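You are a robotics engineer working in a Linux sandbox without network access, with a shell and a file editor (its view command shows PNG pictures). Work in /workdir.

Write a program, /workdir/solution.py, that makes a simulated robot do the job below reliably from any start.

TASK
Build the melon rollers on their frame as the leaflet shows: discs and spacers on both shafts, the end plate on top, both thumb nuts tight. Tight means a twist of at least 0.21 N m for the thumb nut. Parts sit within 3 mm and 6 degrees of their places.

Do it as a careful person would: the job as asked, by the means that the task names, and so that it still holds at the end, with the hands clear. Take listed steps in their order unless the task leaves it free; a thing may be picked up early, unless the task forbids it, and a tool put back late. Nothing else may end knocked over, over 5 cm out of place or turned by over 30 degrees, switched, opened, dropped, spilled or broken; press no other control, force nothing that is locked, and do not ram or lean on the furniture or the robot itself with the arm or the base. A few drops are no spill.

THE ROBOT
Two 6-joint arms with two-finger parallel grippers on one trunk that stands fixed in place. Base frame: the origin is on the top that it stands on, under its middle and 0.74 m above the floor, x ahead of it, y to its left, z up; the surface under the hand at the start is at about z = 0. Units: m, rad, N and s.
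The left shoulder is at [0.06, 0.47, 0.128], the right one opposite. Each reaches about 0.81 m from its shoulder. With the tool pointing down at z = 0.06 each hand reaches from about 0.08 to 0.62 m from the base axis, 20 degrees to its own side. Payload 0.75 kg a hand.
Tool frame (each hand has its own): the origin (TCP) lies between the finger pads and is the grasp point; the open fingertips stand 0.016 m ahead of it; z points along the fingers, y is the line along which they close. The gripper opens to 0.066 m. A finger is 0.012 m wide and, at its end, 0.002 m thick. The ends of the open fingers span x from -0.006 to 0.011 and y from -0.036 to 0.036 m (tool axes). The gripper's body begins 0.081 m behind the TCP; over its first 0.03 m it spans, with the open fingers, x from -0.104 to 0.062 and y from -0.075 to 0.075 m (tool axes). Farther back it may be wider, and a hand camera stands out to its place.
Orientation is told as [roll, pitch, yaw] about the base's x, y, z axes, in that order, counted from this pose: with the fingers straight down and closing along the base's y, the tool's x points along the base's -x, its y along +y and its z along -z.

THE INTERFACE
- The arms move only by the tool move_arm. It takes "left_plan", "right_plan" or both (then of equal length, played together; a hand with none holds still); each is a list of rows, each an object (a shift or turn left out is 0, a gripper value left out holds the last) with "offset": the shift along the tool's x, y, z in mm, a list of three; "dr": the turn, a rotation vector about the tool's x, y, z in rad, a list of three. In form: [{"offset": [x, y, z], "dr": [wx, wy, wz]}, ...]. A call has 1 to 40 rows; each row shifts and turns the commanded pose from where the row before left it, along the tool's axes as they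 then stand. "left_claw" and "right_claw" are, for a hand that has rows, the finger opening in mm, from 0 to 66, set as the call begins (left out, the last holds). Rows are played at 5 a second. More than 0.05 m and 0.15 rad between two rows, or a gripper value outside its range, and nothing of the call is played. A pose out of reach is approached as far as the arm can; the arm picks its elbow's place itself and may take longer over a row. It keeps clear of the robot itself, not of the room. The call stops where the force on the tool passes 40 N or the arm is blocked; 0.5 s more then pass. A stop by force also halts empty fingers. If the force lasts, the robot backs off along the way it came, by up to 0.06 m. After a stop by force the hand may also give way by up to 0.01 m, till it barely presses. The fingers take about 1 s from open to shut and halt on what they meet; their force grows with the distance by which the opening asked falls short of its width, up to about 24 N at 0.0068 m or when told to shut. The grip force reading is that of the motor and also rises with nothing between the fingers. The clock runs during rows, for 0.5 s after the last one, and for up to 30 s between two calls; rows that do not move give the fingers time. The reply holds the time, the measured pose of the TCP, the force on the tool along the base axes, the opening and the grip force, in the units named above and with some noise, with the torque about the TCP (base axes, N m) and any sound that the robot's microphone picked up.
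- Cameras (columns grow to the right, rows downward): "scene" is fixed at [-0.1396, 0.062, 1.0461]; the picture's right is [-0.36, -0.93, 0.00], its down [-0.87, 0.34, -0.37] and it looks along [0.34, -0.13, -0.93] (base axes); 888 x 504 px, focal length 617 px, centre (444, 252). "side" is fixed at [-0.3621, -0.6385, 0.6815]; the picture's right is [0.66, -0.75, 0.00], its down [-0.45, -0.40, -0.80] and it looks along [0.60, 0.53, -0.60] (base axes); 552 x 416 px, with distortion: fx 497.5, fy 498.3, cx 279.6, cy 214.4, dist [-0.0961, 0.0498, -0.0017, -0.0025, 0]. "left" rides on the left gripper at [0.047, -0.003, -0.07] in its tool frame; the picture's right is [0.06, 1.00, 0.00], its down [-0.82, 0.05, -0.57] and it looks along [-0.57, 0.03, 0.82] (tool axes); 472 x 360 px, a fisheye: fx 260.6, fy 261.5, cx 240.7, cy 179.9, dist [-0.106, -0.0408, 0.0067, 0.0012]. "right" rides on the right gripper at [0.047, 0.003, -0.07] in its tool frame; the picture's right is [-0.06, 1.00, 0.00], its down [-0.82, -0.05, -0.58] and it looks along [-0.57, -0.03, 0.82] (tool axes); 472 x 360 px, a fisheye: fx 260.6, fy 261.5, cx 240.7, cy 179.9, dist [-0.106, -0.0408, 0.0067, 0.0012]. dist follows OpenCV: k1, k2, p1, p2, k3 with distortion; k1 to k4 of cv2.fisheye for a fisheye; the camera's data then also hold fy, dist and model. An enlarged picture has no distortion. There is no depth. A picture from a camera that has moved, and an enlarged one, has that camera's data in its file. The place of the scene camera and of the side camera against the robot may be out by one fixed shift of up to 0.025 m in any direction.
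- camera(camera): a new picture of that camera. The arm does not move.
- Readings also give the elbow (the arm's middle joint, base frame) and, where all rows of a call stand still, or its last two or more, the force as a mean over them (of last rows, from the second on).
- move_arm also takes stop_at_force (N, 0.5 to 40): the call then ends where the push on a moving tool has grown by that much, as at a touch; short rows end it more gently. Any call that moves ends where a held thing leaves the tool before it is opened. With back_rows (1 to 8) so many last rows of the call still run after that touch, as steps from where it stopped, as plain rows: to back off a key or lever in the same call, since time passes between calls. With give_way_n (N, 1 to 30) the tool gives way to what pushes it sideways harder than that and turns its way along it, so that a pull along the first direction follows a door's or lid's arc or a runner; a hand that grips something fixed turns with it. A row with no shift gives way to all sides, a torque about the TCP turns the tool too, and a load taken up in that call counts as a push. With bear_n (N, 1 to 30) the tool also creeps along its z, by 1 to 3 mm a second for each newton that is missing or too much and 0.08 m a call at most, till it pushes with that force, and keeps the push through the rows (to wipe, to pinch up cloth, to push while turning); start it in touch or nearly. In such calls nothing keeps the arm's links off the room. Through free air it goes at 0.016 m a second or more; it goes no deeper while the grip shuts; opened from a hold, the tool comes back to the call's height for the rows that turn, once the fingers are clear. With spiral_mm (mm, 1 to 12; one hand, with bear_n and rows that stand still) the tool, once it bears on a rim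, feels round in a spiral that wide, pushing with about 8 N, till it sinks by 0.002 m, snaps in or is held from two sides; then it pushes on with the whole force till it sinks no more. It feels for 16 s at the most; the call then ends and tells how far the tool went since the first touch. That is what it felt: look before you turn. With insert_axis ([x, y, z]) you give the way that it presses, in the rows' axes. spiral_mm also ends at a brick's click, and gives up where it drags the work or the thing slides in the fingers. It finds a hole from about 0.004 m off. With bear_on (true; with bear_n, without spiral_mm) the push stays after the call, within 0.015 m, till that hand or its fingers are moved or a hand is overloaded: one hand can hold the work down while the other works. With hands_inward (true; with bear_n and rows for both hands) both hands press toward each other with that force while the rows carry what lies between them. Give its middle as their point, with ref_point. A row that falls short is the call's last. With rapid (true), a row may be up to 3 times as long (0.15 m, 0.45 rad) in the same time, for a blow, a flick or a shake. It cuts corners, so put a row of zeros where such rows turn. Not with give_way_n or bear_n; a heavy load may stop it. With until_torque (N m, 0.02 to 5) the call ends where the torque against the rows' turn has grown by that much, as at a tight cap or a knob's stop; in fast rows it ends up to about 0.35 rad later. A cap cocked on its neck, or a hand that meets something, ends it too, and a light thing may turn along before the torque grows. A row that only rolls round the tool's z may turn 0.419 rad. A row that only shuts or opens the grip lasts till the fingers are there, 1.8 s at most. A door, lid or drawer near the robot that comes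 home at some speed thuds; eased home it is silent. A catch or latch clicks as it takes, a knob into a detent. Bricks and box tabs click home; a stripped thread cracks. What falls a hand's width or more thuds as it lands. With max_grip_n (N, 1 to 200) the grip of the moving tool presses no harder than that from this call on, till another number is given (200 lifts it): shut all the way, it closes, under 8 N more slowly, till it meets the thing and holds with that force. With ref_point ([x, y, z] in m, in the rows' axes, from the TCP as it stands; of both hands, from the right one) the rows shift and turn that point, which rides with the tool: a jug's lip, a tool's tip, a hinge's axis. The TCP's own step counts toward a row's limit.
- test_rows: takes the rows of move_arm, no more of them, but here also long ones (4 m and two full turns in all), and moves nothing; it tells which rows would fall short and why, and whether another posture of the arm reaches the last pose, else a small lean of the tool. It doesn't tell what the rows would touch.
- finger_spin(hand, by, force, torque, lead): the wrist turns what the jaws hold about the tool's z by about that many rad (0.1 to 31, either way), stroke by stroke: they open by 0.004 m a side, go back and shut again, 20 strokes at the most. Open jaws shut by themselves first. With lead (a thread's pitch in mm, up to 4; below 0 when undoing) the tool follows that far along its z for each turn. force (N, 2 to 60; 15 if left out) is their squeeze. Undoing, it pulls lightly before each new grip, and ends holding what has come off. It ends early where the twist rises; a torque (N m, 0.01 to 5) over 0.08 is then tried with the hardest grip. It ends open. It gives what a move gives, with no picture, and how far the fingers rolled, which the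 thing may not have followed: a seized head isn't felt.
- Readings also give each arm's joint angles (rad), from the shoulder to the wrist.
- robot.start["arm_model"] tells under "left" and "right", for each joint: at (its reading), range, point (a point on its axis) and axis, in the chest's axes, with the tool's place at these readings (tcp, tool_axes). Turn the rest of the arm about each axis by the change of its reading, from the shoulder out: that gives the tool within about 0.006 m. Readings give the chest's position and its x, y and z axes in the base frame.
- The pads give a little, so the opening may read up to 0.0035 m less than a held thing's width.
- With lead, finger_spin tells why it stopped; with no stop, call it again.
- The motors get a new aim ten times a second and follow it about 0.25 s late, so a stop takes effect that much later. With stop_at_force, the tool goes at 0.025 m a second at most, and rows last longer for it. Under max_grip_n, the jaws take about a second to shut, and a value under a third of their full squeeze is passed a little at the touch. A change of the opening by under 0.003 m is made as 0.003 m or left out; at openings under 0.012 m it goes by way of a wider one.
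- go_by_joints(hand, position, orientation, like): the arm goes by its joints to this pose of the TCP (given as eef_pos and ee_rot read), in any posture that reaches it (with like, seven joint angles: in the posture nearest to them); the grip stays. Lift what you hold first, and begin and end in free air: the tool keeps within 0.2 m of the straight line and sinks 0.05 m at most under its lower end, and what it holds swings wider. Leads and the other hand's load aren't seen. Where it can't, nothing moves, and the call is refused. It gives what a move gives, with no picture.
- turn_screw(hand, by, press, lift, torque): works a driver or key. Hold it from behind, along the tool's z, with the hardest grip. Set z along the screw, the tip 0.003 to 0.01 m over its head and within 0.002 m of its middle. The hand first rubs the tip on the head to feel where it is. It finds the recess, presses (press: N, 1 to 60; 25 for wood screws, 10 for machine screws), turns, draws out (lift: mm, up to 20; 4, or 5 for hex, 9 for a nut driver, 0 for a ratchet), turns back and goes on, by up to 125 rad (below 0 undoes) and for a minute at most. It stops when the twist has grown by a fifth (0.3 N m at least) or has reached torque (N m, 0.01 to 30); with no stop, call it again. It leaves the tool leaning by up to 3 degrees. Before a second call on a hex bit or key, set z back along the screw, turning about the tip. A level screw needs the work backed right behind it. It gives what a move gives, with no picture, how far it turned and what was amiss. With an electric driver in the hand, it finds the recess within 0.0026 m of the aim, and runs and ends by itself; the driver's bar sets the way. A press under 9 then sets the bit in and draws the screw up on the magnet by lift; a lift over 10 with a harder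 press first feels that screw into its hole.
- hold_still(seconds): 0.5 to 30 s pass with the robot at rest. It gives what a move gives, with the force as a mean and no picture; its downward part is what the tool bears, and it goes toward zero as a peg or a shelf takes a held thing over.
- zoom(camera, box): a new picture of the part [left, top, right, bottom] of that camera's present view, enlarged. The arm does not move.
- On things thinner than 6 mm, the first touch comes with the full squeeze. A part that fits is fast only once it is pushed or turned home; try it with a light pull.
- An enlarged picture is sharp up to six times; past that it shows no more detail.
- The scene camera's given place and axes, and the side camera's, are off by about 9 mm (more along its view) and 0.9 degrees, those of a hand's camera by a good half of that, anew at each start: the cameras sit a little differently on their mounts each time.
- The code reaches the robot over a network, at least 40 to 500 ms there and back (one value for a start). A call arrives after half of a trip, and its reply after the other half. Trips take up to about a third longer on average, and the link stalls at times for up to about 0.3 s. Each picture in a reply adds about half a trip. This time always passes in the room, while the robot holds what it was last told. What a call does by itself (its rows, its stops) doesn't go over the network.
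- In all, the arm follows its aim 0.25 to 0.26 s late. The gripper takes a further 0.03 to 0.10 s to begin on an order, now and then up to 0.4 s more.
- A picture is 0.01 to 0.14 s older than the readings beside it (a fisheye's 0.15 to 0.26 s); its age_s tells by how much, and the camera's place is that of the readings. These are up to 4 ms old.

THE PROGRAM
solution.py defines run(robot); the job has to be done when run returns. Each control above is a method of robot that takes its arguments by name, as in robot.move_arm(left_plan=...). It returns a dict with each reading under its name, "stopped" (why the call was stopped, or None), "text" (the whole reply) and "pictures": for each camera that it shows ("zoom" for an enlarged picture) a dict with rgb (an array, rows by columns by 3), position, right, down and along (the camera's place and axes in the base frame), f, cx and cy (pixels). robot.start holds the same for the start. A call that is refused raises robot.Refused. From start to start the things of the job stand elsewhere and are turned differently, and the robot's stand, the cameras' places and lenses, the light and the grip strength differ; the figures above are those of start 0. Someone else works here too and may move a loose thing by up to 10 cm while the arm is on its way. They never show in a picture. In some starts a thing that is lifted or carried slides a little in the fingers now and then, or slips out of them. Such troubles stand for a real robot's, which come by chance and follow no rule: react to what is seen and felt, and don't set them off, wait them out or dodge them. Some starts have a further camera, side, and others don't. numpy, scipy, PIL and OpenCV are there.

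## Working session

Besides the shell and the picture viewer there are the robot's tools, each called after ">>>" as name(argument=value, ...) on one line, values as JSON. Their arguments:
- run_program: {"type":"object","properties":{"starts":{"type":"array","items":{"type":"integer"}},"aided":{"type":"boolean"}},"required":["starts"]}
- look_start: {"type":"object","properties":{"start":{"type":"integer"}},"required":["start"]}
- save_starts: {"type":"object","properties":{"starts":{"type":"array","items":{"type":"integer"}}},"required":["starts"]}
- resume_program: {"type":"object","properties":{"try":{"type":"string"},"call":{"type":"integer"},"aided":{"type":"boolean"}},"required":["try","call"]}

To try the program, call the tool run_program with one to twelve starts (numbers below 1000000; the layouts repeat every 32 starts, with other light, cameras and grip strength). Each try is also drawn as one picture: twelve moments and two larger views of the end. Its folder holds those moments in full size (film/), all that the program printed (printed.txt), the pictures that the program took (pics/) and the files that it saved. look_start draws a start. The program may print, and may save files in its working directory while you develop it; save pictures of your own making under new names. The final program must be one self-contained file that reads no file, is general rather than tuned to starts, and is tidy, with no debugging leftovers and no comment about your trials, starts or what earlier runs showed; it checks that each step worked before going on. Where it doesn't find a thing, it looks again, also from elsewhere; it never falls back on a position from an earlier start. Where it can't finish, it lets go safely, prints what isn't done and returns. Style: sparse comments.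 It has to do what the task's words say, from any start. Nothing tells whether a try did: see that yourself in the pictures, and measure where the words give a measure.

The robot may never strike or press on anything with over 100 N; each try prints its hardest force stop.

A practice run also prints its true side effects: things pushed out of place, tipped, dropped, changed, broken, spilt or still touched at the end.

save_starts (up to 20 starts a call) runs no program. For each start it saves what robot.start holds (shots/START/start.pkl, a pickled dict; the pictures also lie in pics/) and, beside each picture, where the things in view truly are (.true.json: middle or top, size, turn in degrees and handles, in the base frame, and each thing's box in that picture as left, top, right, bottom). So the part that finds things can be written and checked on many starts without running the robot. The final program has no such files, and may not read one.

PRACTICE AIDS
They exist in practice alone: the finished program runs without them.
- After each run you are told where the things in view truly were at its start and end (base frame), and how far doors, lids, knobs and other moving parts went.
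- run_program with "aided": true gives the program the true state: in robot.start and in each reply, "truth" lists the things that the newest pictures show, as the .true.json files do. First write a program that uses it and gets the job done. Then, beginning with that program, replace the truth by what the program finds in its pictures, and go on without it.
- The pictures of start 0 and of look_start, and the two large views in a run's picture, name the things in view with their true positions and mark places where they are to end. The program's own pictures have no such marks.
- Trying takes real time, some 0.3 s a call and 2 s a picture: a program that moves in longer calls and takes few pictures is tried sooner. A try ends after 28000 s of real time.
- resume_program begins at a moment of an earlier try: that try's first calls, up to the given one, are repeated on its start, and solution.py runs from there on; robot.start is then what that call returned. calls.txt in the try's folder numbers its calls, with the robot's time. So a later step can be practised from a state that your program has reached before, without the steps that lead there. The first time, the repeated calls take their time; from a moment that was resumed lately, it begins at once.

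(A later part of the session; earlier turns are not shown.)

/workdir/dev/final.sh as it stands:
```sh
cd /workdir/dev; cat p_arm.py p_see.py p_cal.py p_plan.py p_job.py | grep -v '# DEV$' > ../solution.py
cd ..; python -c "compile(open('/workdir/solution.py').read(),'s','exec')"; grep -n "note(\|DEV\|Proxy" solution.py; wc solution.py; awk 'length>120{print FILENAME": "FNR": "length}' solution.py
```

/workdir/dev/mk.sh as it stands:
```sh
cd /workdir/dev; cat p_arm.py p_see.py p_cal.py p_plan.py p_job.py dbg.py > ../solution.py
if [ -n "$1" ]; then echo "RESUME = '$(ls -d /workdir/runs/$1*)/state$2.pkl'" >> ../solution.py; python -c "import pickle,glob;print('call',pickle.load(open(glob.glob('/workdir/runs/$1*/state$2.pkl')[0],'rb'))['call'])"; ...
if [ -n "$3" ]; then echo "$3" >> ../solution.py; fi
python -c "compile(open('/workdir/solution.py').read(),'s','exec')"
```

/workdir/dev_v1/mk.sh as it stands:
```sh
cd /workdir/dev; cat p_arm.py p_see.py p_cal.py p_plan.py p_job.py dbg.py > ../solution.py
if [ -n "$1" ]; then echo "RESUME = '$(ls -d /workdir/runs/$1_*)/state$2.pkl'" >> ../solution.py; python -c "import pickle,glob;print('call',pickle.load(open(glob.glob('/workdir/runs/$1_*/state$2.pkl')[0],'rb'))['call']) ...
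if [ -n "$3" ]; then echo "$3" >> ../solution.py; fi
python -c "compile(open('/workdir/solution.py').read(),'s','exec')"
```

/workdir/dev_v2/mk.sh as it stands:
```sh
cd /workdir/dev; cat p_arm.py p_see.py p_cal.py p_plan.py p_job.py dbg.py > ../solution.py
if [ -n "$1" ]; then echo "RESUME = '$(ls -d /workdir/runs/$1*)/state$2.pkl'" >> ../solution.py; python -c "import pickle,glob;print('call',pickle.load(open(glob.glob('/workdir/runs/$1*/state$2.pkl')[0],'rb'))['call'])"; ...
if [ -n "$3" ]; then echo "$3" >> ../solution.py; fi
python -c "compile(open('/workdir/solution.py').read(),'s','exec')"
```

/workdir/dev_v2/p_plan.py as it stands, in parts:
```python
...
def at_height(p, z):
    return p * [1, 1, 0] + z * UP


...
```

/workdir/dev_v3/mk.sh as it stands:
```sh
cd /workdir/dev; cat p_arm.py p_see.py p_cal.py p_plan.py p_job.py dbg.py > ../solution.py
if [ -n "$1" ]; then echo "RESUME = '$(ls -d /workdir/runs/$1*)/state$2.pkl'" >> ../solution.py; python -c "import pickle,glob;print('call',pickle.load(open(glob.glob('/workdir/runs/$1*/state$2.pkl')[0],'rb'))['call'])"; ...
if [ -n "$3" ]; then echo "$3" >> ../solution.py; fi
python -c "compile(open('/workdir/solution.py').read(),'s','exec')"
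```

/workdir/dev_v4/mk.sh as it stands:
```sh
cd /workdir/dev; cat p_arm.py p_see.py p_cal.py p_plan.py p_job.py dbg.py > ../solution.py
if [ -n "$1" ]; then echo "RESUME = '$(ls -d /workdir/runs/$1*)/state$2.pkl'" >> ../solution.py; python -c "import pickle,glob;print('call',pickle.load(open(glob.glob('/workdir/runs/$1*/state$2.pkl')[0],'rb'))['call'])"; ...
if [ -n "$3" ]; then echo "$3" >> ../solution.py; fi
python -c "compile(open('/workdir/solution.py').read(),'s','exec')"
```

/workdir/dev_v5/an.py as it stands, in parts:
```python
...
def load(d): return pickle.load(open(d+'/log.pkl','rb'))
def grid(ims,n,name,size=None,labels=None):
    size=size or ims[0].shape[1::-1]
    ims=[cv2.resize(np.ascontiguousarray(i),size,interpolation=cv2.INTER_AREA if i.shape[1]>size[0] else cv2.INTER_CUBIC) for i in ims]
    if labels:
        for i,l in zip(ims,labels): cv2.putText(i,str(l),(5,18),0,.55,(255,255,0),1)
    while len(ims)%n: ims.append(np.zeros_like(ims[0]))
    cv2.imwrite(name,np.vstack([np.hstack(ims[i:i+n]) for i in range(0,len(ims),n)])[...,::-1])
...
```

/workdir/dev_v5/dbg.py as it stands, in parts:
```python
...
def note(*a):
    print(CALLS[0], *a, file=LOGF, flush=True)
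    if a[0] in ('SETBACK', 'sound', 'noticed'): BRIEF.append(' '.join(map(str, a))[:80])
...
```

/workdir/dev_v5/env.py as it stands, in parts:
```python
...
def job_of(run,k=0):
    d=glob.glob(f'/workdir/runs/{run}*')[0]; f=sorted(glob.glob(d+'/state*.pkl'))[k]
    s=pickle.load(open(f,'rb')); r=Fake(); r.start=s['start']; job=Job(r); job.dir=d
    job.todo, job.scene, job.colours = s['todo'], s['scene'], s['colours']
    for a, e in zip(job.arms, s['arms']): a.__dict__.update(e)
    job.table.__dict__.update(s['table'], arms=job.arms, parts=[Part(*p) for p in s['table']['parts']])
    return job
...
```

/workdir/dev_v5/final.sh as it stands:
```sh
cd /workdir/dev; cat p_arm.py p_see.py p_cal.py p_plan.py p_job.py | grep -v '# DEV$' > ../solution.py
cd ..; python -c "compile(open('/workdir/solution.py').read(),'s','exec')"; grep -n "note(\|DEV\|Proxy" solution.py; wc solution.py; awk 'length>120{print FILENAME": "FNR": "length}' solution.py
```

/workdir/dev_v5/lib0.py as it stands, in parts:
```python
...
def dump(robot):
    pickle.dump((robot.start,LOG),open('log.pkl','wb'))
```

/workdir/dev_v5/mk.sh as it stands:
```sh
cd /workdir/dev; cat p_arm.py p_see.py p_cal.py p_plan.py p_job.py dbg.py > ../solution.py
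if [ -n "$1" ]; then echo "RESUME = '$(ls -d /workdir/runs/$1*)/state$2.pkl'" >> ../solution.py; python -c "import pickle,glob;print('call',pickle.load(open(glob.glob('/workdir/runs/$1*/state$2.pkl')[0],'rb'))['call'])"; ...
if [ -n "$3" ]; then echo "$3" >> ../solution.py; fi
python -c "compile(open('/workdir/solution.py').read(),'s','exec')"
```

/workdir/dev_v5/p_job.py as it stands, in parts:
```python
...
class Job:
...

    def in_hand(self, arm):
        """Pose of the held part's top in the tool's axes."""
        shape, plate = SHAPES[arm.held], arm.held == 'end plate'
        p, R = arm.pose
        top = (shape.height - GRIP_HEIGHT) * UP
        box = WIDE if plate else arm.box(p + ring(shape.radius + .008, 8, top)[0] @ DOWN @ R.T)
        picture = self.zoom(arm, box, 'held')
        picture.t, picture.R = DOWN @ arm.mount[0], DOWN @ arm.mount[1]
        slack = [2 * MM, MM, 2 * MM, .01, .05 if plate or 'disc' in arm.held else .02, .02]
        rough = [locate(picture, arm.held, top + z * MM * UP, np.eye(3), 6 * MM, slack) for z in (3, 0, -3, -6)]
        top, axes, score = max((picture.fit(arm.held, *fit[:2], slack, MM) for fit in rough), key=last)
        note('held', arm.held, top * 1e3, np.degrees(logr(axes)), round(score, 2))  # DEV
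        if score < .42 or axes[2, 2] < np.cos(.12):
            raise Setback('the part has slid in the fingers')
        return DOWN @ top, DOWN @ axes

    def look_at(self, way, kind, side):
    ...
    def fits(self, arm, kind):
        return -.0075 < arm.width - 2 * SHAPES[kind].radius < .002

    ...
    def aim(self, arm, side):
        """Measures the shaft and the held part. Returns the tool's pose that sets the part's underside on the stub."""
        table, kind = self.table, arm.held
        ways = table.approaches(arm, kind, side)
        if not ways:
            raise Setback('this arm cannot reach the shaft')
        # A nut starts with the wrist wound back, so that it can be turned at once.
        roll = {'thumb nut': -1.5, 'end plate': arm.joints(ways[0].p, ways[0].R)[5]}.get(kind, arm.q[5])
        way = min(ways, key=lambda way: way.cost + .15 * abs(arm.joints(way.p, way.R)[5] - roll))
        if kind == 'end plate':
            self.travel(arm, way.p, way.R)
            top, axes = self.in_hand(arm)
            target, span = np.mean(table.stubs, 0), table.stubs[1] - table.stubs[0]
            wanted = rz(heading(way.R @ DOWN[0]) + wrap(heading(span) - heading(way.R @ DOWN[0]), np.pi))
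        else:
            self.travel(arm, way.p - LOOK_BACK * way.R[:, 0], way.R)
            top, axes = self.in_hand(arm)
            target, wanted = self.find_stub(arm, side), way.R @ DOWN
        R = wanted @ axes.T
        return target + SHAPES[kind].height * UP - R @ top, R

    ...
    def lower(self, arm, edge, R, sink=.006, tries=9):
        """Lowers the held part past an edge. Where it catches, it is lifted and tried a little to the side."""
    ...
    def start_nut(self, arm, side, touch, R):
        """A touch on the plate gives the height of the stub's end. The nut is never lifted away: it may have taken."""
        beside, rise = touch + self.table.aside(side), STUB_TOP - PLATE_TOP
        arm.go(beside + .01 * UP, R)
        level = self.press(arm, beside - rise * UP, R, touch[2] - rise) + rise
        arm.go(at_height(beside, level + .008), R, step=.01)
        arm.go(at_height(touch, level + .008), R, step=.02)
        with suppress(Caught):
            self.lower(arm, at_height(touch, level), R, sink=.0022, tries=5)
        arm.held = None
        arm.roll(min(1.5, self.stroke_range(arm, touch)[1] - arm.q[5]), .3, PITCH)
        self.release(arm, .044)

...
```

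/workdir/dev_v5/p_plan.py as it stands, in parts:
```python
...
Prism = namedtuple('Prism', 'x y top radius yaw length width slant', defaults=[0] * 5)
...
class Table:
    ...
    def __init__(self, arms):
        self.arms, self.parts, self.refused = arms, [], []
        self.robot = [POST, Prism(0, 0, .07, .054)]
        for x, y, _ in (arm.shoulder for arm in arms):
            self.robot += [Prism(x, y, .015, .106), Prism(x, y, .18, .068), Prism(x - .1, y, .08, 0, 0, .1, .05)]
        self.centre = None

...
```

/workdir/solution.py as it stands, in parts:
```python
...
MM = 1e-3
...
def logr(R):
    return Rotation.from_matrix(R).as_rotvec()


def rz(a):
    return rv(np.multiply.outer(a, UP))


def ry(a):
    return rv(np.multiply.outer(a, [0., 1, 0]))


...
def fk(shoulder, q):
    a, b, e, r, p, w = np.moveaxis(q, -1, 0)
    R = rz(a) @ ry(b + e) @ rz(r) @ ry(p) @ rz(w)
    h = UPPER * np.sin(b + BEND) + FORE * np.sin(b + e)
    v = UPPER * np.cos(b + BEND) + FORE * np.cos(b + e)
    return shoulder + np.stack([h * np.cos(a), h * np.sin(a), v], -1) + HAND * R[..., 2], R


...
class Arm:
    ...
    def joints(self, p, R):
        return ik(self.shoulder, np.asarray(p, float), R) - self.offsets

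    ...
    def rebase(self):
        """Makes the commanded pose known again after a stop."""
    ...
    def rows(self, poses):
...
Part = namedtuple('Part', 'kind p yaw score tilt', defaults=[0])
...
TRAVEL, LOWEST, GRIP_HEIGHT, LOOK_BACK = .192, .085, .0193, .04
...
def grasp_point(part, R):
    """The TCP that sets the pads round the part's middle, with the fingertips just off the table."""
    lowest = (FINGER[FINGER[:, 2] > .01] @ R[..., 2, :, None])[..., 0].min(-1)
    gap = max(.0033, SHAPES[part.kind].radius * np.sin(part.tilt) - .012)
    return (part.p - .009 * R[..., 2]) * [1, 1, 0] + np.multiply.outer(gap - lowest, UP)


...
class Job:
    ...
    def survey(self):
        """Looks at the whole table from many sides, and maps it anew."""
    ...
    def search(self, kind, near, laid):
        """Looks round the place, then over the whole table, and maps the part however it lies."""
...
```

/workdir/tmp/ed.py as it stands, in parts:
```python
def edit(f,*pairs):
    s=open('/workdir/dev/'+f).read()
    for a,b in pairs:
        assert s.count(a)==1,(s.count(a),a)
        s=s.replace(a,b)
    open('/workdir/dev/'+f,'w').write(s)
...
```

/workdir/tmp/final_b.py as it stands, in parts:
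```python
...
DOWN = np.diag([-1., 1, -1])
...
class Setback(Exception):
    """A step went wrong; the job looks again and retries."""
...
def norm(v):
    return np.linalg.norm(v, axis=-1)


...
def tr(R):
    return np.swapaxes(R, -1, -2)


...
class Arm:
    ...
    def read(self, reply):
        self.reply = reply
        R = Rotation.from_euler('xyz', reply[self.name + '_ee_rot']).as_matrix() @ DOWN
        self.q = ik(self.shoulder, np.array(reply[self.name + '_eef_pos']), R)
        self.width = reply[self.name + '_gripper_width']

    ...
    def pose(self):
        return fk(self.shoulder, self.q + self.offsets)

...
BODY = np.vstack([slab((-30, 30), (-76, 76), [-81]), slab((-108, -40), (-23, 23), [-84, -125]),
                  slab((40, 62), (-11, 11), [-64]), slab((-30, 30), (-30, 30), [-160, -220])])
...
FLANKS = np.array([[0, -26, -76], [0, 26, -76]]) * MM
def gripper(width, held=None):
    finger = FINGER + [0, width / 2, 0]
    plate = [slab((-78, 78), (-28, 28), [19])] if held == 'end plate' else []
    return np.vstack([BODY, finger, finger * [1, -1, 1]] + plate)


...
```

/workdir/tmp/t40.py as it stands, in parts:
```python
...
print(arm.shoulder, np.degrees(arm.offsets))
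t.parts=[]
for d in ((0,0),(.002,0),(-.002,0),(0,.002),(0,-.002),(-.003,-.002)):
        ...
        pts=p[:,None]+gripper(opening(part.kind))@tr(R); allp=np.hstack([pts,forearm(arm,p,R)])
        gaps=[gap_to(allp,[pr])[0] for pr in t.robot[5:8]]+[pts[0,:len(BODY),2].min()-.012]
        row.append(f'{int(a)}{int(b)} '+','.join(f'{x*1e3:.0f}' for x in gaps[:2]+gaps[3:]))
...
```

View /workdir/tmp/a.png

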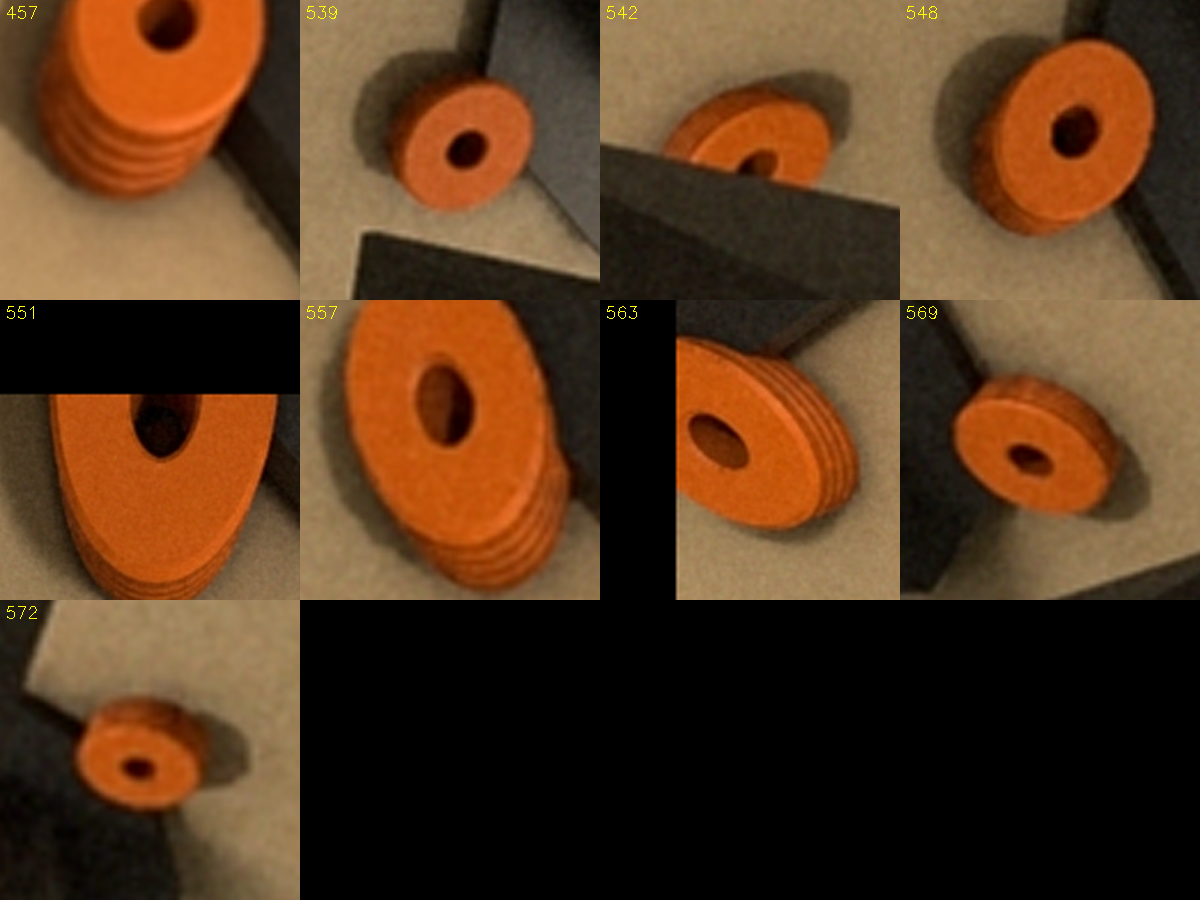

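```bash
cd /workdir && cat tmp/ed.py tmp/t35.py && cp -r dev dev_v5b && python - <<'E'
import sys; sys.path.insert(0,'tmp')
from ed import edit
edit('dev/p_plan.py',
("""            self.robot += [Prism(x, y, .015, .106), Prism(x, y, .18, .068), Prism(x - .1, y, .08, 0, 0, .1, .05)]
""","""            octagon = [Prism(x, y, .012, 0, yaw, .102, .0423) for yaw in np.radians([0, 45, 90, 135])]
            self.robot += octagon + [Prism(x, y, .18, .068), Prism(x - .1, y, .08, 0, 0, .1, .05)]
"""))
edit('dev/p_job.py',
('''    def in_hand(self, arm):
        """Pose of the held part's top in the tool's axes."""
''','''    def in_hand(self, arm, least=.38, play=.02):
        """Pose of the held part's top in the tool's axes, and how well its outline fits."""
'''),
(""".05 if plate or 'disc' in arm.held else .02, .02]""",""".05 if plate or 'disc' in arm.held else play, .02]"""),
("""        if score < .42 or axes[2, 2] < np.cos(.12):
            raise Setback('the part has slid in the fingers')
        return DOWN @ top, DOWN @ axes
""","""        if score < least or axes[2, 2] < np.cos(.12):
            raise Setback('the part has slid in the fingers')
        return DOWN @ top, DOWN @ axes, score
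"""),
("""            top, axes = self.in_hand(arm)
            target, span""","""            top, axes, _ = self.in_hand(arm)
            target, span"""),
("""            top, axes = self.in_hand(arm)
            target, wanted""","""            top, axes, _ = self.in_hand(arm)
            target, wanted"""),
('''        """A touch on the plate gives the height of the stub's end. The nut is never lifted away: it may have taken."""''',
 '''        """A touch on the plate gives the height of the stub's end. What the nut yields in the fingers doesn't count."""'''),
("""        with suppress(Caught):
            self.lower(arm, at_height(touch, level), R, sink=.0022, tries=5)
        arm.held = None
""","""        top, _, score = self.in_hand(arm, 0, .15)
        self.lower(arm, at_height(touch, level), R, sink=.0022, tries=5)
        slid = norm(self.in_hand(arm, .6 * score, .15)[0] - top)
        note('nutsink', round((level - arm.pose[0][2]) * 1e3, 1), round(slid * 1e3, 1))  # DEV
        if level - arm.pose[0][2] - slid < .0022:
            raise Setback('the nut did not go on')
        arm.held = None
"""))
E
sed -i 's/t.robot\[5:8\]/t.robot[8:11]/' tmp/t40.py; python tmp/t40.py | head -7
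```

```text
def edit(f,*pairs):
    s=open('/workdir/dev/'+f).read()
    for a,b in pairs:
        assert s.count(a)==1,(s.count(a),a)
        s=s.replace(a,b)
    open('/workdir/dev/'+f,'w').write(s)
def between(f,a,b,new):
    s=open('/workdir/dev/'+f).read(); i=s.index(a); j=s.index(b,i)
    open('/workdir/dev/'+f,'w').write(s[:i]+new+s[j:])
exec(open('/workdir/dev/env.py').read())
from multiprocessing import Pool
def work(run):
    rng=np.random.default_rng(len(run)+int(run[9:])); bad=[];n=0
    for k in range(0,16):
        job=job_of(run,k); t=job.table; t.jig=Prism(*t.jig); t.robot=Table(job.arms).robot
        kind,side=job.todo[0]; part=[p for p in t.parts if p.kind==kind]; part=part[rng.integers(len(part))]
        for _ in range(3):
            t.remove(part)
            for _ in range(200):
                a=rng.uniform(0,6.28); q=part._replace(p=part.p+rng.uniform(.04,.1)*np.r_[np.cos(a),np.sin(a),0],yaw=part.yaw+rng.uniform(-.5,.5))
                rim=slab((-78,78),(-28,28),[0])@rz(q.yaw).T if kind=='end plate' else ring(SHAPES[kind].radius,12)[0]
                if gap_to((at_height(q.p,0)+rim)[None],t.prisms(q.p,reach=1))[0]>.008 and q.p[0]<t.centre[0]+.27 and q.p[0]>-.03: break
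            keep=t.parts; t.parts=[p for p in keep if p.kind!=kind]+[p._replace(tilt=1e-9) for p in keep if p.kind==kind]+[q]
            n+=1
            if t.next_move(kind,side) is None:
                t.parts=[q]; alone=t.next_move(kind,side) is not None
                bad.append((run[4:],k+1,kind,(q.p[:2]*1e3).round().tolist(),'ok alone' if alone else 'unreachable'))
            t.parts=keep+[part]
    return n,bad
with Pool(2) as p: R=p.map(work,[os.path.basename(d) for d in sorted(glob.glob('runs/03[34]_*'))])
print(sum(r[0] for r in R)); [print(b) for r in R for b in r[1]]
[ 0.06 -0.47  0.13] [ 1.16  0.19  0.13 -2.65  0.06  0.66]
(0, 0) [(30, -31, np.float64(6.5)), (30, -25, np.float64(7.0)), (30, -18, np.float64(8.2)), (30, -10, np.float64(12.3))] True
(0.002, 0) [(30, -31, np.float64(5.1)), (30, -25, np.float64(5.4)), (30, -18, np.float64(6.5)), (20, -31, np.float64(6.6)), (20, -25, np.float64(7.0)), (20, -18, np.float64(8.1)), (30, -10, np.float64(10.1)), (20, -10, np.float64(11.1))] True
(-0.002, 0) [(30, -18, np.float64(10.1))] True
(0, 0.002) [(30, -31, np.float64(5.2)), (30, -25, np.float64(5.6)), (30, -18, np.float64(6.7)), (30, -10, np.float64(10.8)), (20, -10, np.float64(12.7))] True
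(0, -0.002) [(30, -18, np.float64(9.8))] True
(-0.003, -0.002) [] FalseTraceback (most recent call last):
  File "<stdin>", line 3, in <module>
  File "/workdir/tmp/ed.py", line 2, in edit
    s=open('/workdir/dev/'+f).read()
      ~~~~^^^^^^^^^^^^^^^^^^^
FileNotFoundError: [Errno 2] No such file or directory: '/workdir/dev/dev/p_plan.py'
```

```bash
cd /workdir && python - <<'E'
import sys; sys.path.insert(0,'tmp')
from ed import edit
edit('p_plan.py',
("""            self.robot += [Prism(x, y, .015, .106), Prism(x, y, .18, .068), Prism(x - .1, y, .08, 0, 0, .1, .05)]
""","""            octagon = [Prism(x, y, .012, 0, yaw, .102, .0423) for yaw in np.radians([0, 45, 90, 135])]
            self.robot += octagon + [Prism(x, y, .18, .068), Prism(x - .1, y, .08, 0, 0, .1, .05)]
"""))
edit('p_job.py',
('''    def in_hand(self, arm):
        """Pose of the held part's top in the tool's axes."""
''','''    def in_hand(self, arm, least=.38, play=.02):
        """Pose of the held part's top in the tool's axes, and how well its outline fits."""
'''),
(""".05 if plate or 'disc' in arm.held else .02, .02]""",""".05 if plate or 'disc' in arm.held else play, .02]"""),
("""        if score < .42 or axes[2, 2] < np.cos(.12):
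            raise Setback('the part has slid in the fingers')
        return DOWN @ top, DOWN @ axes
""","""        if score < least or axes[2, 2] < np.cos(.12):
            raise Setback('the part has slid in the fingers')
        return DOWN @ top, DOWN @ axes, score
"""),
("""            top, axes = self.in_hand(arm)
            target, span""","""            top, axes, _ = self.in_hand(arm)
            target, span"""),
("""            top, axes = self.in_hand(arm)
            target, wanted""","""            top, axes, _ = self.in_hand(arm)
            target, wanted"""),
('''        """A touch on the plate gives the height of the stub's end. The nut is never lifted away: it may have taken."""''',
 '''        """A touch on the plate gives the height of the stub's end. A slide in the fingers doesn't count as sinking."""'''),
("""        with suppress(Caught):
            self.lower(arm, at_height(touch, level), R, sink=.0022, tries=5)
        arm.held = None
""","""        top, _, score = self.in_hand(arm, 0, .15)
        self.lower(arm, at_height(touch, level), R, sink=.0022, tries=5)
        slid = norm(self.in_hand(arm, .6 * score, .15)[0] - top)
        note('nutsink', round((level - arm.pose[0][2]) * 1e3, 1), round(slid * 1e3, 1))  # DEV
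        if level - arm.pose[0][2] - slid < .0022:
            raise Setback('the nut did not go on')
        arm.held = None
"""))
E
sed -i 's/t.parts=\[\]$/t.parts=[]; t.robot=Table(job.arms).robot/' tmp/t40.py; python tmp/t40.py | head -7 | cut -c1-250; grep -n "class Table" -A10 dev/p_plan.py | tail -5
# old nut logs with several presses
python - <<'E'
import glob,re
for d in sorted(glob.glob('/workdir/runs/0[0-3]*')):
    try: L=open(d+'/log.txt').read().split('\n')
    except: continue
    on=False; cur=[]
    for l in L:
        w=l.split()
        if len(w)<2: continue
        if w[1]=='held': 
            if on and len(cur)>2: print(d[-14:],cur)
            on='thumb' in l; cur=[]
        if on and w[1] in('lower','SETBACK'): cur.append(l[:90])
        if on and w[1]=='seated':
            if len(cur)>2: print(d[-14:],cur)
            on=False
E
```

```text
[ 0.06 -0.47  0.13] [ 1.16  0.19  0.13 -2.65  0.06  0.66]
(0, 0) [(30, -31, np.float64(3.4)), (30, -25, np.float64(3.9)), (30, -18, np.float64(5.2)), (20, -31, np.float64(7.0)), (20, -25, np.float64(7.6)), (20, -18, np.float64(9.0)), (30, -10, np.float64(12.3))] True
(0.002, 0) [(30, -31, np.float64(2.5)), (30, -25, np.float64(2.8)), (30, -18, np.float64(4.0)), (20, -31, np.float64(5.0)), (20, -25, np.float64(5.5)), (20, -18, np.float64(6.7)), (40, -31, np.float64(7.0)), (40, -25, np.float64(7.6)), (40, -18, np.f
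(-0.002, 0) [(30, -31, np.float64(4.6)), (30, -25, np.float64(5.2)), (30, -18, np.float64(6.6))] True
(0, 0.002) [(30, -31, np.float64(2.5)), (30, -25, np.float64(2.9)), (30, -18, np.float64(4.2)), (20, -31, np.float64(7.0)), (40, -31, np.float64(7.0)), (20, -25, np.float64(7.5)), (40, -25, np.float64(7.7)), (20, -18, np.float64(8.8)), (40, -18, np.f
(0, -0.002) [(30, -31, np.float64(4.5)), (30, -25, np.float64(5.1)), (30, -18, np.float64(6.5)), (20, -31, np.float64(7.1)), (20, -25, np.float64(7.7)), (20, -18, np.float64(9.1))] True
(-0.003, -0.002) [(30, -31, np.float64(6.6)), (30, -25, np.float64(7.4)), (30, -18, np.float64(9.0))] True
82-        for x, y, _ in (arm.shoulder for arm in arms):
83-            octagon = [Prism(x, y, .012, 0, yaw, .102, .0423) for yaw in np.radians([0, 45, 90, 135])]
84-            self.robot += octagon + [Prism(x, y, .18, .068), Prism(x - .1, y, .08, 0, 0, .1, .05)]
85-        self.centre = None
86-
ns/033_start16 ['766 lower [ 0.1 -0.7  1. ] [-10.2 -19.6  -4.3]', '774 lower [ 0.4  0.8 -0.4] [-2.4 -1.8  7.1]', '777 lower [-0.4 -0.7 -5.2] [-1.6 -4.2 -2.4]']
ns/035_start64 ['916 lower [-0.6 -0.7  0.2] [ 0.7  3.9 12.3]', '921 lower [ 0.2 -0.1 -1.9] [0.3 0.9 4.5]', '926 lower [ 0.1  0.4 -5.8] [ 4.  12.   9.5]']
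```

```bash
cd /workdir && cat > tmp/x2.py <<'E'

_aim = Job.aim
def aim(self, arm, side):
    p, R = _aim(self, arm, side)
    if OFFS:
        d = OFFS.pop(0); note('offset', d); p = p + R @ [d[0] * MM, d[1] * MM, 0]
    return p, R
Job.aim = aim
E
bash dev/mk.sh 035_start70 15; cat tmp/x2.py >> solution.py; echo "OFFS=[(2.2,0),(-2.2,0),(0,2.2),(-1.6,1),(1.6,-1),(3,0),(0,-2.2)]" >> solution.py; tail -1 runs/043_start30024/calls.txt; python -c "
import pickle
for r,k in (('034_start21',15),('044_start30024',11)): s=pickle.load(open(f'runs/{r}/state{k}.pkl','rb')); print(s['call'],s['todo'][0])"
```

```text
call 620
573 1057.3 s move_arm
835 ('thumb nut', 0)
484 ('medium disc', 1)
```

>>> resume_program(try="035_start70", call=620)

```text
start 70: the program ran to its end; ended at 1571 s after 332 calls; force stops 0; side effects: none; picture: runs/051_start70/film.png
truly, at the start (base frame, m): large disc middle [0.219, -0.245, 0.009], turned 9.0 degrees; large disc middle [0.021, 0.194, 0.009], turned 24.0 degrees; medium disc middle [0.298, -0.334, 0.009], turned -110.0 degrees; medium disc middle [0.216, 0.339, 0.009], turned -51.0 degrees; small disc middle [0.315, 0.174, 0.009], turned -147.0 degrees; small disc middle [0.406, -0.257, 0.009], turned 11.0 degrees; spacer sleeve middle [0.288, 0.095, 0.01], turned -6.0 degrees; spacer sleeve middle [0.101, 0.042, 0.01], turned -127.0 degrees; small disc middle [0.291, -0.205, 0.009], turned -137.0 degrees; small disc middle [0.188, -0.373, 0.009], turned -67.0 degrees; medium disc middle [0.374, -0.056, 0.009], turned -178.0 degrees; medium disc middle [0.113, -0.346, 0.009], turned 85.0 degrees; large disc middle [0.379, 0.038, 0.009], turned 71.0 degrees; large disc middle [0.393, -0.446, 0.009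], turned -92.0 degrees; end plate middle [0.286, -0.042, 0.006], turned -91.0 degrees; thumb nut middle [0.211, 0.143, 0.009], turned -28.0 degrees
truly, at the end (base frame, m): large disc middle [0.174, -0.094, 0.125], turned 30.0 degrees; large disc middle [0.176, -0.006, 0.021], turned 55.0 degrees; medium disc middle [0.174, -0.094, 0.037], turned -66.0 degrees; medium disc middle [0.176, -0.006, 0.037], turned -97.0 degrees; small disc middle [0.175, -0.005, 0.054], turned 173.0 degrees; small disc middle [0.175, -0.006, 0.091], turned 50.0 degrees; spacer sleeve middle [0.176, -0.005, 0.073], turned -28.0 degrees; spacer sleeve middle [0.174, -0.094, 0.073], turned -147.0 degrees; small disc middle [0.174, -0.094, 0.091], turned -112.0 degrees; small disc middle [0.175, -0.094, 0.054], turned -17.0 degrees; medium disc middle [0.174, -0.094, 0.108], turned -156.0 degrees; medium disc middle [0.175, -0.006, 0.108], turned 94.0 degrees; large disc middle [0.176, -0.006, 0.125], turned 50.0 degrees; large disc middle [0.174, -0.094, 0.021], turned -27.0 degrees; end plate middle [0.175, -0.05, 0.142], turned -90.0 degrees; thumb nut middle [0.175, -0.094, 0.156], turned 31.0 degrees
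time 1571.2 left 0 SETBACK 1103.2 the part has slid in the fingers
```

```bash
cd /workdir && d=$(ls -d runs/051*); grep -E "offset|held|lower|nutsink|SETBACK|seated|put|fallen|sound" $d/log.txt | cut -c1-140
bash dev/mk.sh 044_start30024 11; cat >> solution.py <<'E'
_build = Job.build
def build(self):
    for a in self.arms:
        a.read(self.robot.hold_still(seconds=.5)); a.rebase()
    self.survey(); _build(self)
Job.build = build
E
```

```text
632 put [300.   0.  17.]
661 held thumb nut [ 1.7 -0.  -2.1] [-0.3  0.4  0. ] 0.82
662 offset (2.2, 0)
667 lower [ 0.2  0.4 -4.4] [0.2 1.8 4.3]
671 held thumb nut [ 1.9 -0.1  0.6] [ 0.3  0.7 -0. ] 0.85
673 lower [ 1.3  0.5 -4.5] [ 0.  -1.4  3.2]
675 held thumb nut [-1.4 -0.5  3.9] [  0.6 -15.4   0.6] 0.62
675 SETBACK 1103.2 the part has slid in the fingers
675 put [ 300. -100.   17.]
698 held thumb nut [ 1.2 -0.2 -5.8] [-0.2  4.1  0. ] 0.86
699 offset (-2.2, 0)
706 lower [-0.6 -1.  -4.9] [1.9 3.6 6.6]
710 held thumb nut [ 1.5 -0.2 -2.8] [ 0.2  4.8 -0.1] 0.91
716 lower [ 1.8 -0.2 -7.5] [2.1 2.9 4.9]
718 held thumb nut [ 0.9 -0.2  0.7] [ 0.2  4.8 -0.1] 0.83
718 nutsink 7.5 3.5
724 seated thumb nut 0 [ 0.2 -0.   2.4] [ 0.   0.3 -0. ] 0.68 ['spacer', 'thumb nut']
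776 seated thumb nut 0 [-0.  -1.  -4.1] [-0.4 -0.5 -0. ] 0.58 ['spacer', 'thumb nut']
787 put [300. -60.  17.]
813 held thumb nut [ 1.3 -0.  -2.6] [-0.2  0.3  0. ] 0.9
814 offset (0, 2.2)
821 lower [ 0.4 -0.5 -2.5] [ 3.4 11.1 13.6]
825 held thumb nut [ 1.4 -0.1 -1.5] [ 0.5  1.2 -0. ] 0.87
827 lower [-0.3 -0.3 -0.5] [-1.9 -8.8  0. ]
833 lower [-0.2 -0.6 -0.8] [-1.2 -5.3  2.6]
837 lower [-0.6 -1.2 -0.7] [-1.8 -5.2  3.8]
843 lower [-0.2 -1.3 -0.6] [ 1.6  6.9 12.7]
849 lower [-0.  -1.7 -0.7] [-1.8 -4.8  3.9]
853 held thumb nut [ 1.3 -0.1 -1.4] [-0.2  0.8  0. ] 0.86
854 offset (-1.6, 1)
861 lower [ 0.7  0.7 -2.5] [-1.7 -5.2 -0.8]
865 held thumb nut [ 1.4 -0.2 -0.4] [ 0.6  1.8 -0.1] 0.87
871 lower [-0.2 -0.6 -0.6] [-1.3 -4.7  2.5]
875 lower [-0.3 -0.9 -0.5] [ 3.5 13.1 14.8]
881 lower [ 0.4  0.3 -5.2] [-1.4 -5.9  0.6]
883 held thumb nut [ 1.3 -0.1 -0.1] [ 0.2  1.9 -0. ] 0.77
883 nutsink 4.9 0.3
889 seated thumb nut 1 [-0.1  0.3  1.6] [0.2 0.5 0. ] 0.69 ['spacer', 'thumb nut']
951 seated thumb nut 1 [ 0.4  0.1 -5.3] [ 0.1  0.2 -0. ] 0.64 ['spacer', 'thumb nut']
call 484
```

>>> resume_program(try="043_start30024", call=573)

```text
start 30024: the program ran to its end; ended at 1361 s after 165 calls; force stops 0; side effects: none; picture: runs/052_start30024/film.png
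truly, at the start (base frame, m): large disc middle [0.33, -0.09, 0.009], turned 30.0 degrees; large disc middle [0.23, 0.284, 0.009], turned -177.0 degrees; medium disc middle [0.23, -0.473, 0.009], turned -44.0 degrees; medium disc middle [0.102, 0.181, 0.009], turned 62.0 degrees; small disc middle [0.199, 0.177, 0.009], turned 16.0 degrees; small disc middle [0.151, -0.176, 0.009], turned 149.0 degrees; spacer sleeve middle [0.351, 0.228, 0.01], turned -150.0 degrees; spacer sleeve middle [0.108, 0.305, 0.01], turned -6.0 degrees; small disc middle [0.341, -0.224, 0.009], turned -34.0 degrees; small disc middle [0.346, 0.031, 0.009], turned -48.0 degrees; medium disc middle [-0.105, 0.042, 0.009], turned 155.0 degrees; medium disc middle [0.225, -0.344, 0.009], turned 167.0 degrees; large disc middle [0.153, 0.106, 0.009], turned -80.0 degrees; large disc middle [0.056, -0.314, 0.009], turned -19.0 degrees; end plate middle [0.222, -0.022, 0.006], turned 76.0 degrees; thumb nut middle [0.322, 0.125, 0.009], turned 77.0 degrees
truly, at the end (base frame, m): large disc middle [0.125, -0.094, 0.021], turned 64.0 degrees; large disc middle [0.125, -0.005, 0.021], turned 148.0 degrees; medium disc middle [0.167, -0.416, 0.009], turned -45.0 degrees; medium disc middle [0.125, -0.005, 0.038], turned 58.0 degrees; small disc middle [0.125, -0.006, 0.055], turned -6.0 degrees; small disc middle [0.125, -0.094, 0.091], turned 150.0 degrees; spacer sleeve middle [0.125, -0.005, 0.073], turned 171.0 degrees; spacer sleeve middle [0.125, -0.094, 0.073], turned 63.0 degrees; small disc middle [0.124, -0.094, 0.055], turned 11.0 degrees; small disc middle [0.125, -0.005, 0.092], turned -82.0 degrees; medium disc middle [0.125, -0.094, 0.108], turned 74.0 degrees; medium disc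 middle [0.125, -0.094, 0.038], turned -146.0 degrees; large disc middle [0.153, 0.106, 0.009], turned -80.0 degrees; large disc middle [0.056, -0.314, 0.009], turned -19.0 degrees; end plate middle [0.222, -0.022, 0.006], turned 76.0 degrees; thumb nut middle [0.322, 0.125, 0.009], turned 77.0 degrees
Traceback (most recent call last):
  File "solution.py", line 1486, in run
    job.build()
    ~~~~~~~~~^^
  File "solution.py", line 1545, in build
    self.survey(); _build(self)
                   ~~~~~~^^^^^^
  File "solution.py", line 1464, in build
    self.add(*self.todo[0])
    ~~~~~~~~^^^^^^^^^^^^^^^
  File "solution.py", line 1454, in add
    self.offer(self.fetch(kind, side), side)
               ~~~~~~~~~~^^^^^^^^^^^^
  File "solution.py", line 1295, in fetch
    raise Stuck(f'no {kind} was found within reach')
<run_path>.Stuck: no medium disc was found within reach
Stopped: no medium disc was found within reach. Not done: medium disc (shaft 2), large disc (shaft 1), large disc (shaft 2), end plate (shaft 1), thumb nut (shaft 1), thumb nut (shaft 2)
time 1361.3 left 6 SETBACK 1215.5 the hand would fall short
```

```bash
cd /workdir && grep -E "pick|SETBACK|map|keys" runs/052*/log.txt | cut -c1-330; python - <<'E'
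import pickle
g=pickle.load(open('/workdir/runs/042_start0/guard.pkl','rb')); print(type(g),len(g)); print(g[:2] if isinstance(g,list) else list(g.items())[:2])
E
cat runs/042_start0/solution.py | tail -40
```

```text
485 keys {'left_mean force': '[0.27, 0.22, 0.33]', 'right_mean force': '[2.51, -0.59, 1.42]'}
489 keys {'1.82 times; it has an f, cx and cy of its own': ''}
490 keys {'1.81 times; it has an f, cx and cy of its own': ''}
493 keys {"left joints allow a turn about the tool's z of": '[1.396, -4.538]'}
495 keys {'0.77 times; it has an f, cx and cy of its own': ''}
530 keys {"right joints allow a turn about the tool's z of": '[4.538, -1.396]'}
566 map [('end', [217, -23], 7.7), ('lar', [53, -317], 5.3), ('lar', [148, 106], 8.6), ('med', [164, -418], 5.0), ('thu', [-22, -298], 2.2), ('thu', [318, 124], 6.7)]
566 pick 1203.4 medium disc right [ 164.1 -418.2   17. ] lean -31 cost 6.7
570 keys {'right hand would fall short': "row 4, 5, 6, 7 (row 4: the arm would meet the robot's body; short by 0.007 m and 0.0 rad; another posture of the arm reaches the last pose)"}
570 SETBACK 1215.5 the hand would fall short
649 map [('end', [217, -23], 7.7), ('lar', [53, -317], 5.3), ('lar', [148, 106], 8.6), ('med', [164, -418], 4.9), ('thu', [-22, -298], 2.1), ('thu', [318, 124], 7.2)]
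<class 'list'> 900
[('right', array([ 0.0599, -0.4698,  0.128 ]), np.str_('large disc'), array([-0.03237858, -0.32533894,  0.017     ]), array([-0.03535812, -0.32888982,  0.02216506]), array([[-0.55097652, -0.76604444,  0.33106009],
       [-0.65662825,  0.64278761,  0.39454206],
       [-0.51503807,  0.        , -0.8571673 ]]), np.float64(0.5410520681182421), "row 17, 18, 19 (row 17: the arm would meet the robot's body; short by 0.008 m and 0.0 rad; no clear posture reaches the last pose from here; it does with the tool turned by [-0.244, 0.0, -0.087] rad about the base axes)"), ('right', array([ 0.0599, -0.4698,  0.128 ]), np.str_('large disc'), array([ 0.13351608, -0.32875135,  0.017     ]), array([ 0.13815142, -0.32875135,  0.02010491]), array([[-0.8571673 ,  0.        , -0.51503807],
       [ 0.        ,  1.        ,  0.        ],
       [ 0.51503807,  0.        , -0.8571673 ]]), np.float64(-0.5410520681182421), "row 19 (row 19: the arm would meet the robot's body; short by 0.022 m and 0.0 rad; no clear posture reaches the last pose from here; it does with the tool turned by [-0.227, 0.0, 0.14] rad about the base axes)")]
                        arm.let_down()
                        self.release(arm, opening(arm.held))
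                self.free_hands()
                for arm in self.arms:
                    self.park(arm)
                return


def run(robot):
    job = Job(robot)
    try:
        job.build()
    except Exception as why:
        print(f'Stopped: {why}. Not done:', ', '.join(f'{kind} (shaft {side + 1})' for kind, side in job.todo))
    job.withdraw()

def run(robot):
    import pickle
    job = Job(robot); rng = np.random.default_rng(1); out = []
    for a in job.arms: job.park(a)
    for arm, count in ((job.arms[1], 700), (job.arms[0], 200)):
        inward = -np.sign(arm.shoulder[1]); n = 0
        while n < count:
            r, ang = rng.uniform(.11, .23), inward * np.radians(rng.uniform(-20, 130))
            kind = rng.choice(['large disc', 'small disc', 'thumb nut'])
            part = Part(kind, at_height(arm.shoulder + r * rz(ang)[:, 0], .017), 0, 1)
            yaw, lean = rng.choice(YAWS), rng.choice(np.r_[0, 0, LEANS])
            R = rz(yaw) @ ry(-lean) @ DOWN; p = grasp_point(part, R)
            if not job.table.allowed(arm, p, R): continue
            pts = p + gripper(opening(kind)) @ R.T
            if gap_to(pts, job.table.robot) < -.005 or gap_to(pts, job.table.robot[2:][1::3]) > .075: continue
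            q = arm.joints(at_height(p, TRAVEL), R)
            poses = [fk(arm.shoulder, x) for x in np.linspace(arm.q, q, 12)[1:]] + [(at_height(p, z), R) for z in np.linspace(TRAVEL, p[2], 9)[1:]]
            rows, (p0, R0) = [], arm.cmd
            for p1, R1 in poses:
                rows.append({'offset': (R0.T @ (p1 - p0) / MM).tolist(), 'dr': logr(R0.T @ R1).tolist()}); p0, R0 = p1, R1
            rep = robot.test_rows(**{arm.name + '_plan': rows})
            out.append((arm.name, arm.shoulder, kind, part.p, p, R, lean, rep.get(arm.name + ' hand would fall short'))); n += 1
    pickle.dump(out, open('guard.pkl', 'wb'))
    print(len(out), sum(o[-1] is not None for o in out))
```

```bash
cd /workdir && bash dev/mk.sh 044_start30024 11; cat >> solution.py <<'E'
import re
def build(self):
    for a in self.arms:
        a.read(self.robot.hold_still(seconds=.5)); a.rebase()
    arm = self.arms[1]; out = []
    for r in (.116, .124, .132, .14):
      for ang in (26.5, 90):
        part = Part('medium disc', at_height(arm.shoulder + r * rz(np.radians(ang))[:, 0], .017), 0, 1)
        for dyaw in (0, 25):
            line = []
            for lean in (-42, -36, -31, -25, -18, -14, -10, -5, 0):
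                R = rz(np.radians(ang + dyaw)) @ ry(-np.radians(lean)) @ DOWN; p = grasp_point(part, R)
                q = arm.joints(at_height(p, TRAVEL), R)
                poses = [fk(arm.shoulder, x) for x in np.linspace(arm.q, q, 12)[1:]] + [fk(arm.shoulder, arm.joints(at_height(p, z), R)) for z in np.linspace(TRAVEL, p[2], 13)[1:]]
                rows, (p0, R0) = [], arm.cmd
                for p1, R1 in poses:
                    rows.append({'offset': (R0.T @ (p1 - p0) / MM).tolist(), 'dr': logr(R0.T @ R1).tolist()}); p0, R0 = p1, R1
                t = self.robot.test_rows(**{arm.name + '_plan': rows}).get(arm.name + ' hand would fall short')
                out.append((r, ang, dyaw, lean, p, R, t))
                line.append('ok' if not t else re.search(r'row (\d+)', t)[1] + ('b' if 'body' in t else 'j') + ('A' if 'another' in t else ''))
            print(r, ang, dyaw, *line)
    pickle.dump(out, open('guard.pkl', 'wb'))
Job.build = build
Job.withdraw = lambda self: None
E
```

```text
call 484
```

>>> resume_program(try="043_start30024", call=573)

```text
start 30024: the program ran to its end; ended at 1097 s after 148 calls; force stops 0; side effects: none; picture: runs/053_start30024/film.png
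truly, at the start (base frame, m): large disc middle [0.33, -0.09, 0.009], turned 30.0 degrees; large disc middle [0.23, 0.284, 0.009], turned -177.0 degrees; medium disc middle [0.23, -0.473, 0.009], turned -44.0 degrees; medium disc middle [0.102, 0.181, 0.009], turned 62.0 degrees; small disc middle [0.199, 0.177, 0.009], turned 16.0 degrees; small disc middle [0.151, -0.176, 0.009], turned 149.0 degrees; spacer sleeve middle [0.351, 0.228, 0.01], turned -150.0 degrees; spacer sleeve middle [0.108, 0.305, 0.01], turned -6.0 degrees; small disc middle [0.341, -0.224, 0.009], turned -34.0 degrees; small disc middle [0.346, 0.031, 0.009], turned -48.0 degrees; medium disc middle [-0.105, 0.042, 0.009], turned 155.0 degrees; medium disc middle [0.225, -0.344, 0.009], turned 167.0 degrees; large disc middle [0.153, 0.106, 0.009], turned -80.0 degrees; large disc middle [0.056, -0.314, 0.009], turned -19.0 degrees; end plate middle [0.222, -0.022, 0.006], turned 76.0 degrees; thumb nut middle [0.322, 0.125, 0.009], turned 77.0 degrees
truly, at the end (base frame, m): large disc middle [0.125, -0.094, 0.021], turned 64.0 degrees; large disc middle [0.125, -0.005, 0.021], turned 148.0 degrees; medium disc middle [0.167, -0.416, 0.009], turned -45.0 degrees; medium disc middle [0.125, -0.005, 0.038], turned 58.0 degrees; small disc middle [0.125, -0.006, 0.055], turned -6.0 degrees; small disc middle [0.125, -0.094, 0.091], turned 150.0 degrees; spacer sleeve middle [0.125, -0.005, 0.073], turned 171.0 degrees; spacer sleeve middle [0.125, -0.094, 0.073], turned 63.0 degrees; small disc middle [0.124, -0.094, 0.055], turned 11.0 degrees; small disc middle [0.125, -0.005, 0.092], turned -82.0 degrees; medium disc middle [0.125, -0.094, 0.108], turned 74.0 degrees; medium disc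 middle [0.125, -0.094, 0.038], turned -146.0 degrees; large disc middle [0.153, 0.106, 0.009], turned -80.0 degrees; large disc middle [0.056, -0.314, 0.009], turned -19.0 degrees; end plate middle [0.222, -0.022, 0.006], turned 76.0 degrees; thumb nut middle [0.322, 0.125, 0.009], turned 77.0 degrees
0.116 26.5 0 18bA 18bA 18bA 18bA 18bA 18b 18b 18b 18b
0.116 26.5 25 18b 18b 18b 18b 18b 18b 18b 18b 18b
0.116 90 0 19bA 18bA 18bA 18bA 18bA 18bA 18b 18b 18b
0.116 90 25 18b 18b 18b 18b 18b 18b 18b 18b 18b
0.124 26.5 0 ok ok ok ok ok ok ok 23b 22b
0.124 26.5 25 18bA 18b 18b 18b 18b 18b 18b 18b 18b
0.124 90 0 ok ok ok ok ok ok ok 22b 22b
0.124 90 25 18bA 18b 18b 18b 18b 18b 18b 18b 18b
0.132 26.5 0 ok ok ok ok ok ok ok ok 23bA
0.132 26.5 25 19bA 19bA 18bA 18bA 18b 18b 18b 18b 18b
0.132 90 0 ok ok ok ok ok ok ok ok ok
0.132 90 25 18bA 18bA 18bA 18bA 18b 18b 18b 18b 19b
0.14 26.5 0 ok ok ok ok ok ok ok ok ok
0.14 26.5 25 ok ok ok ok ok ok 23b 22b 21b
0.14 90 0 ok ok ok ok ok ok ok ok ok
0.14 90 25 ok ok ok ok ok ok 22b 22b 21b
time 1061.7 left 6
```

```bash
cd /workdir && bash dev/final.sh >/dev/null; cat > tmp/t45.py <<'E'
exec(open('/workdir/dev/env.py').read())
import re
job=job_of('044_start30024',11); arm=job.arms[1]
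S=[] # pose rel. to foot, refused?
for name,sh,kind,pp,p,R,lean,t in pickle.load(open('runs/042_start0/guard.pkl','rb')):
    if t and 'body' not in t: continue
    rows=set(map(int,re.findall(r'\d+',t.split('(')[0]))) if t else set()
    f=min(rows) if rows else 99
    for i,z in enumerate(np.linspace(TRAVEL,p[2],9)[1:]):
        if 12+i<=f: S.append((at_height(p,z)-at_height(sh,0),R,12+i==f,name=='left',0))
for r,ang,dyaw,lean,p,R,t in pickle.load(open(glob.glob('runs/053*/guard.pkl')[0],'rb')):
    f=int(re.search(r'row (\d+)',t)[1]) if t else 99
    for i,z in enumerate(np.linspace(TRAVEL,p[2],13)[1:]):
        pp,RR=fk(arm.shoulder,arm.joints(at_height(p,z),R))
        if 12+i<=f: S.append((pp-at_height(arm.shoulder,0),RR,12+i==f,0,1))
P=np.array([s[0] for s in S]);R=np.array([s[1] for s in S]);bad=np.array([s[2] for s in S]);new=np.array([s[4] for s in S])>0
print(len(S),bad.sum()); pickle.dump((P,R,bad,new),open('tmp/guardS.pkl','wb'))
fing=gripper(.066)[len(BODY):]
pts=P[:,None]+fing@tr(R)
rad=norm(pts[...,:2]); z=pts[...,2]
fl=norm(P[:,None]+FLANKS@tr(R)).min(1)
import matplotlib; matplotlib.use('Agg'); import matplotlib.pyplot as plt
f,ax=plt.subplots(1,2,figsize=(14,7))
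tip=np.argmin(rad+.3*z,1); i=np.arange(len(P))
m=fl>.0
ax[0].scatter(rad[i,tip][m&~bad],z[i,tip][m&~bad],s=5,c='g'); ax[0].scatter(rad[i,tip][bad],z[i,tip][bad],s=12,c=np.where(fl[bad]>.185,'r','b')); ax[0].grid()
ax[1].scatter(rad[i,tip][~bad&(z[i,tip]<.08)],fl[~bad&(z[i,tip]<.08)],s=5,c='g'); ax[1].scatter(rad[i,tip][bad],fl[bad],s=12,c='r'); ax[1].grid()
plt.tight_layout(); plt.savefig('tmp/a.png',dpi=80)
E
python tmp/t45.py
```

```text
7965 438Traceback (most recent call last):
  File "/workdir/tmp/t45.py", line 22, in <module>
    import matplotlib; matplotlib.use('Agg'); import matplotlib.pyplot as plt
    ^^^^^^^^^^^^^^^^^
ModuleNotFoundError: No module named 'matplotlib'
```

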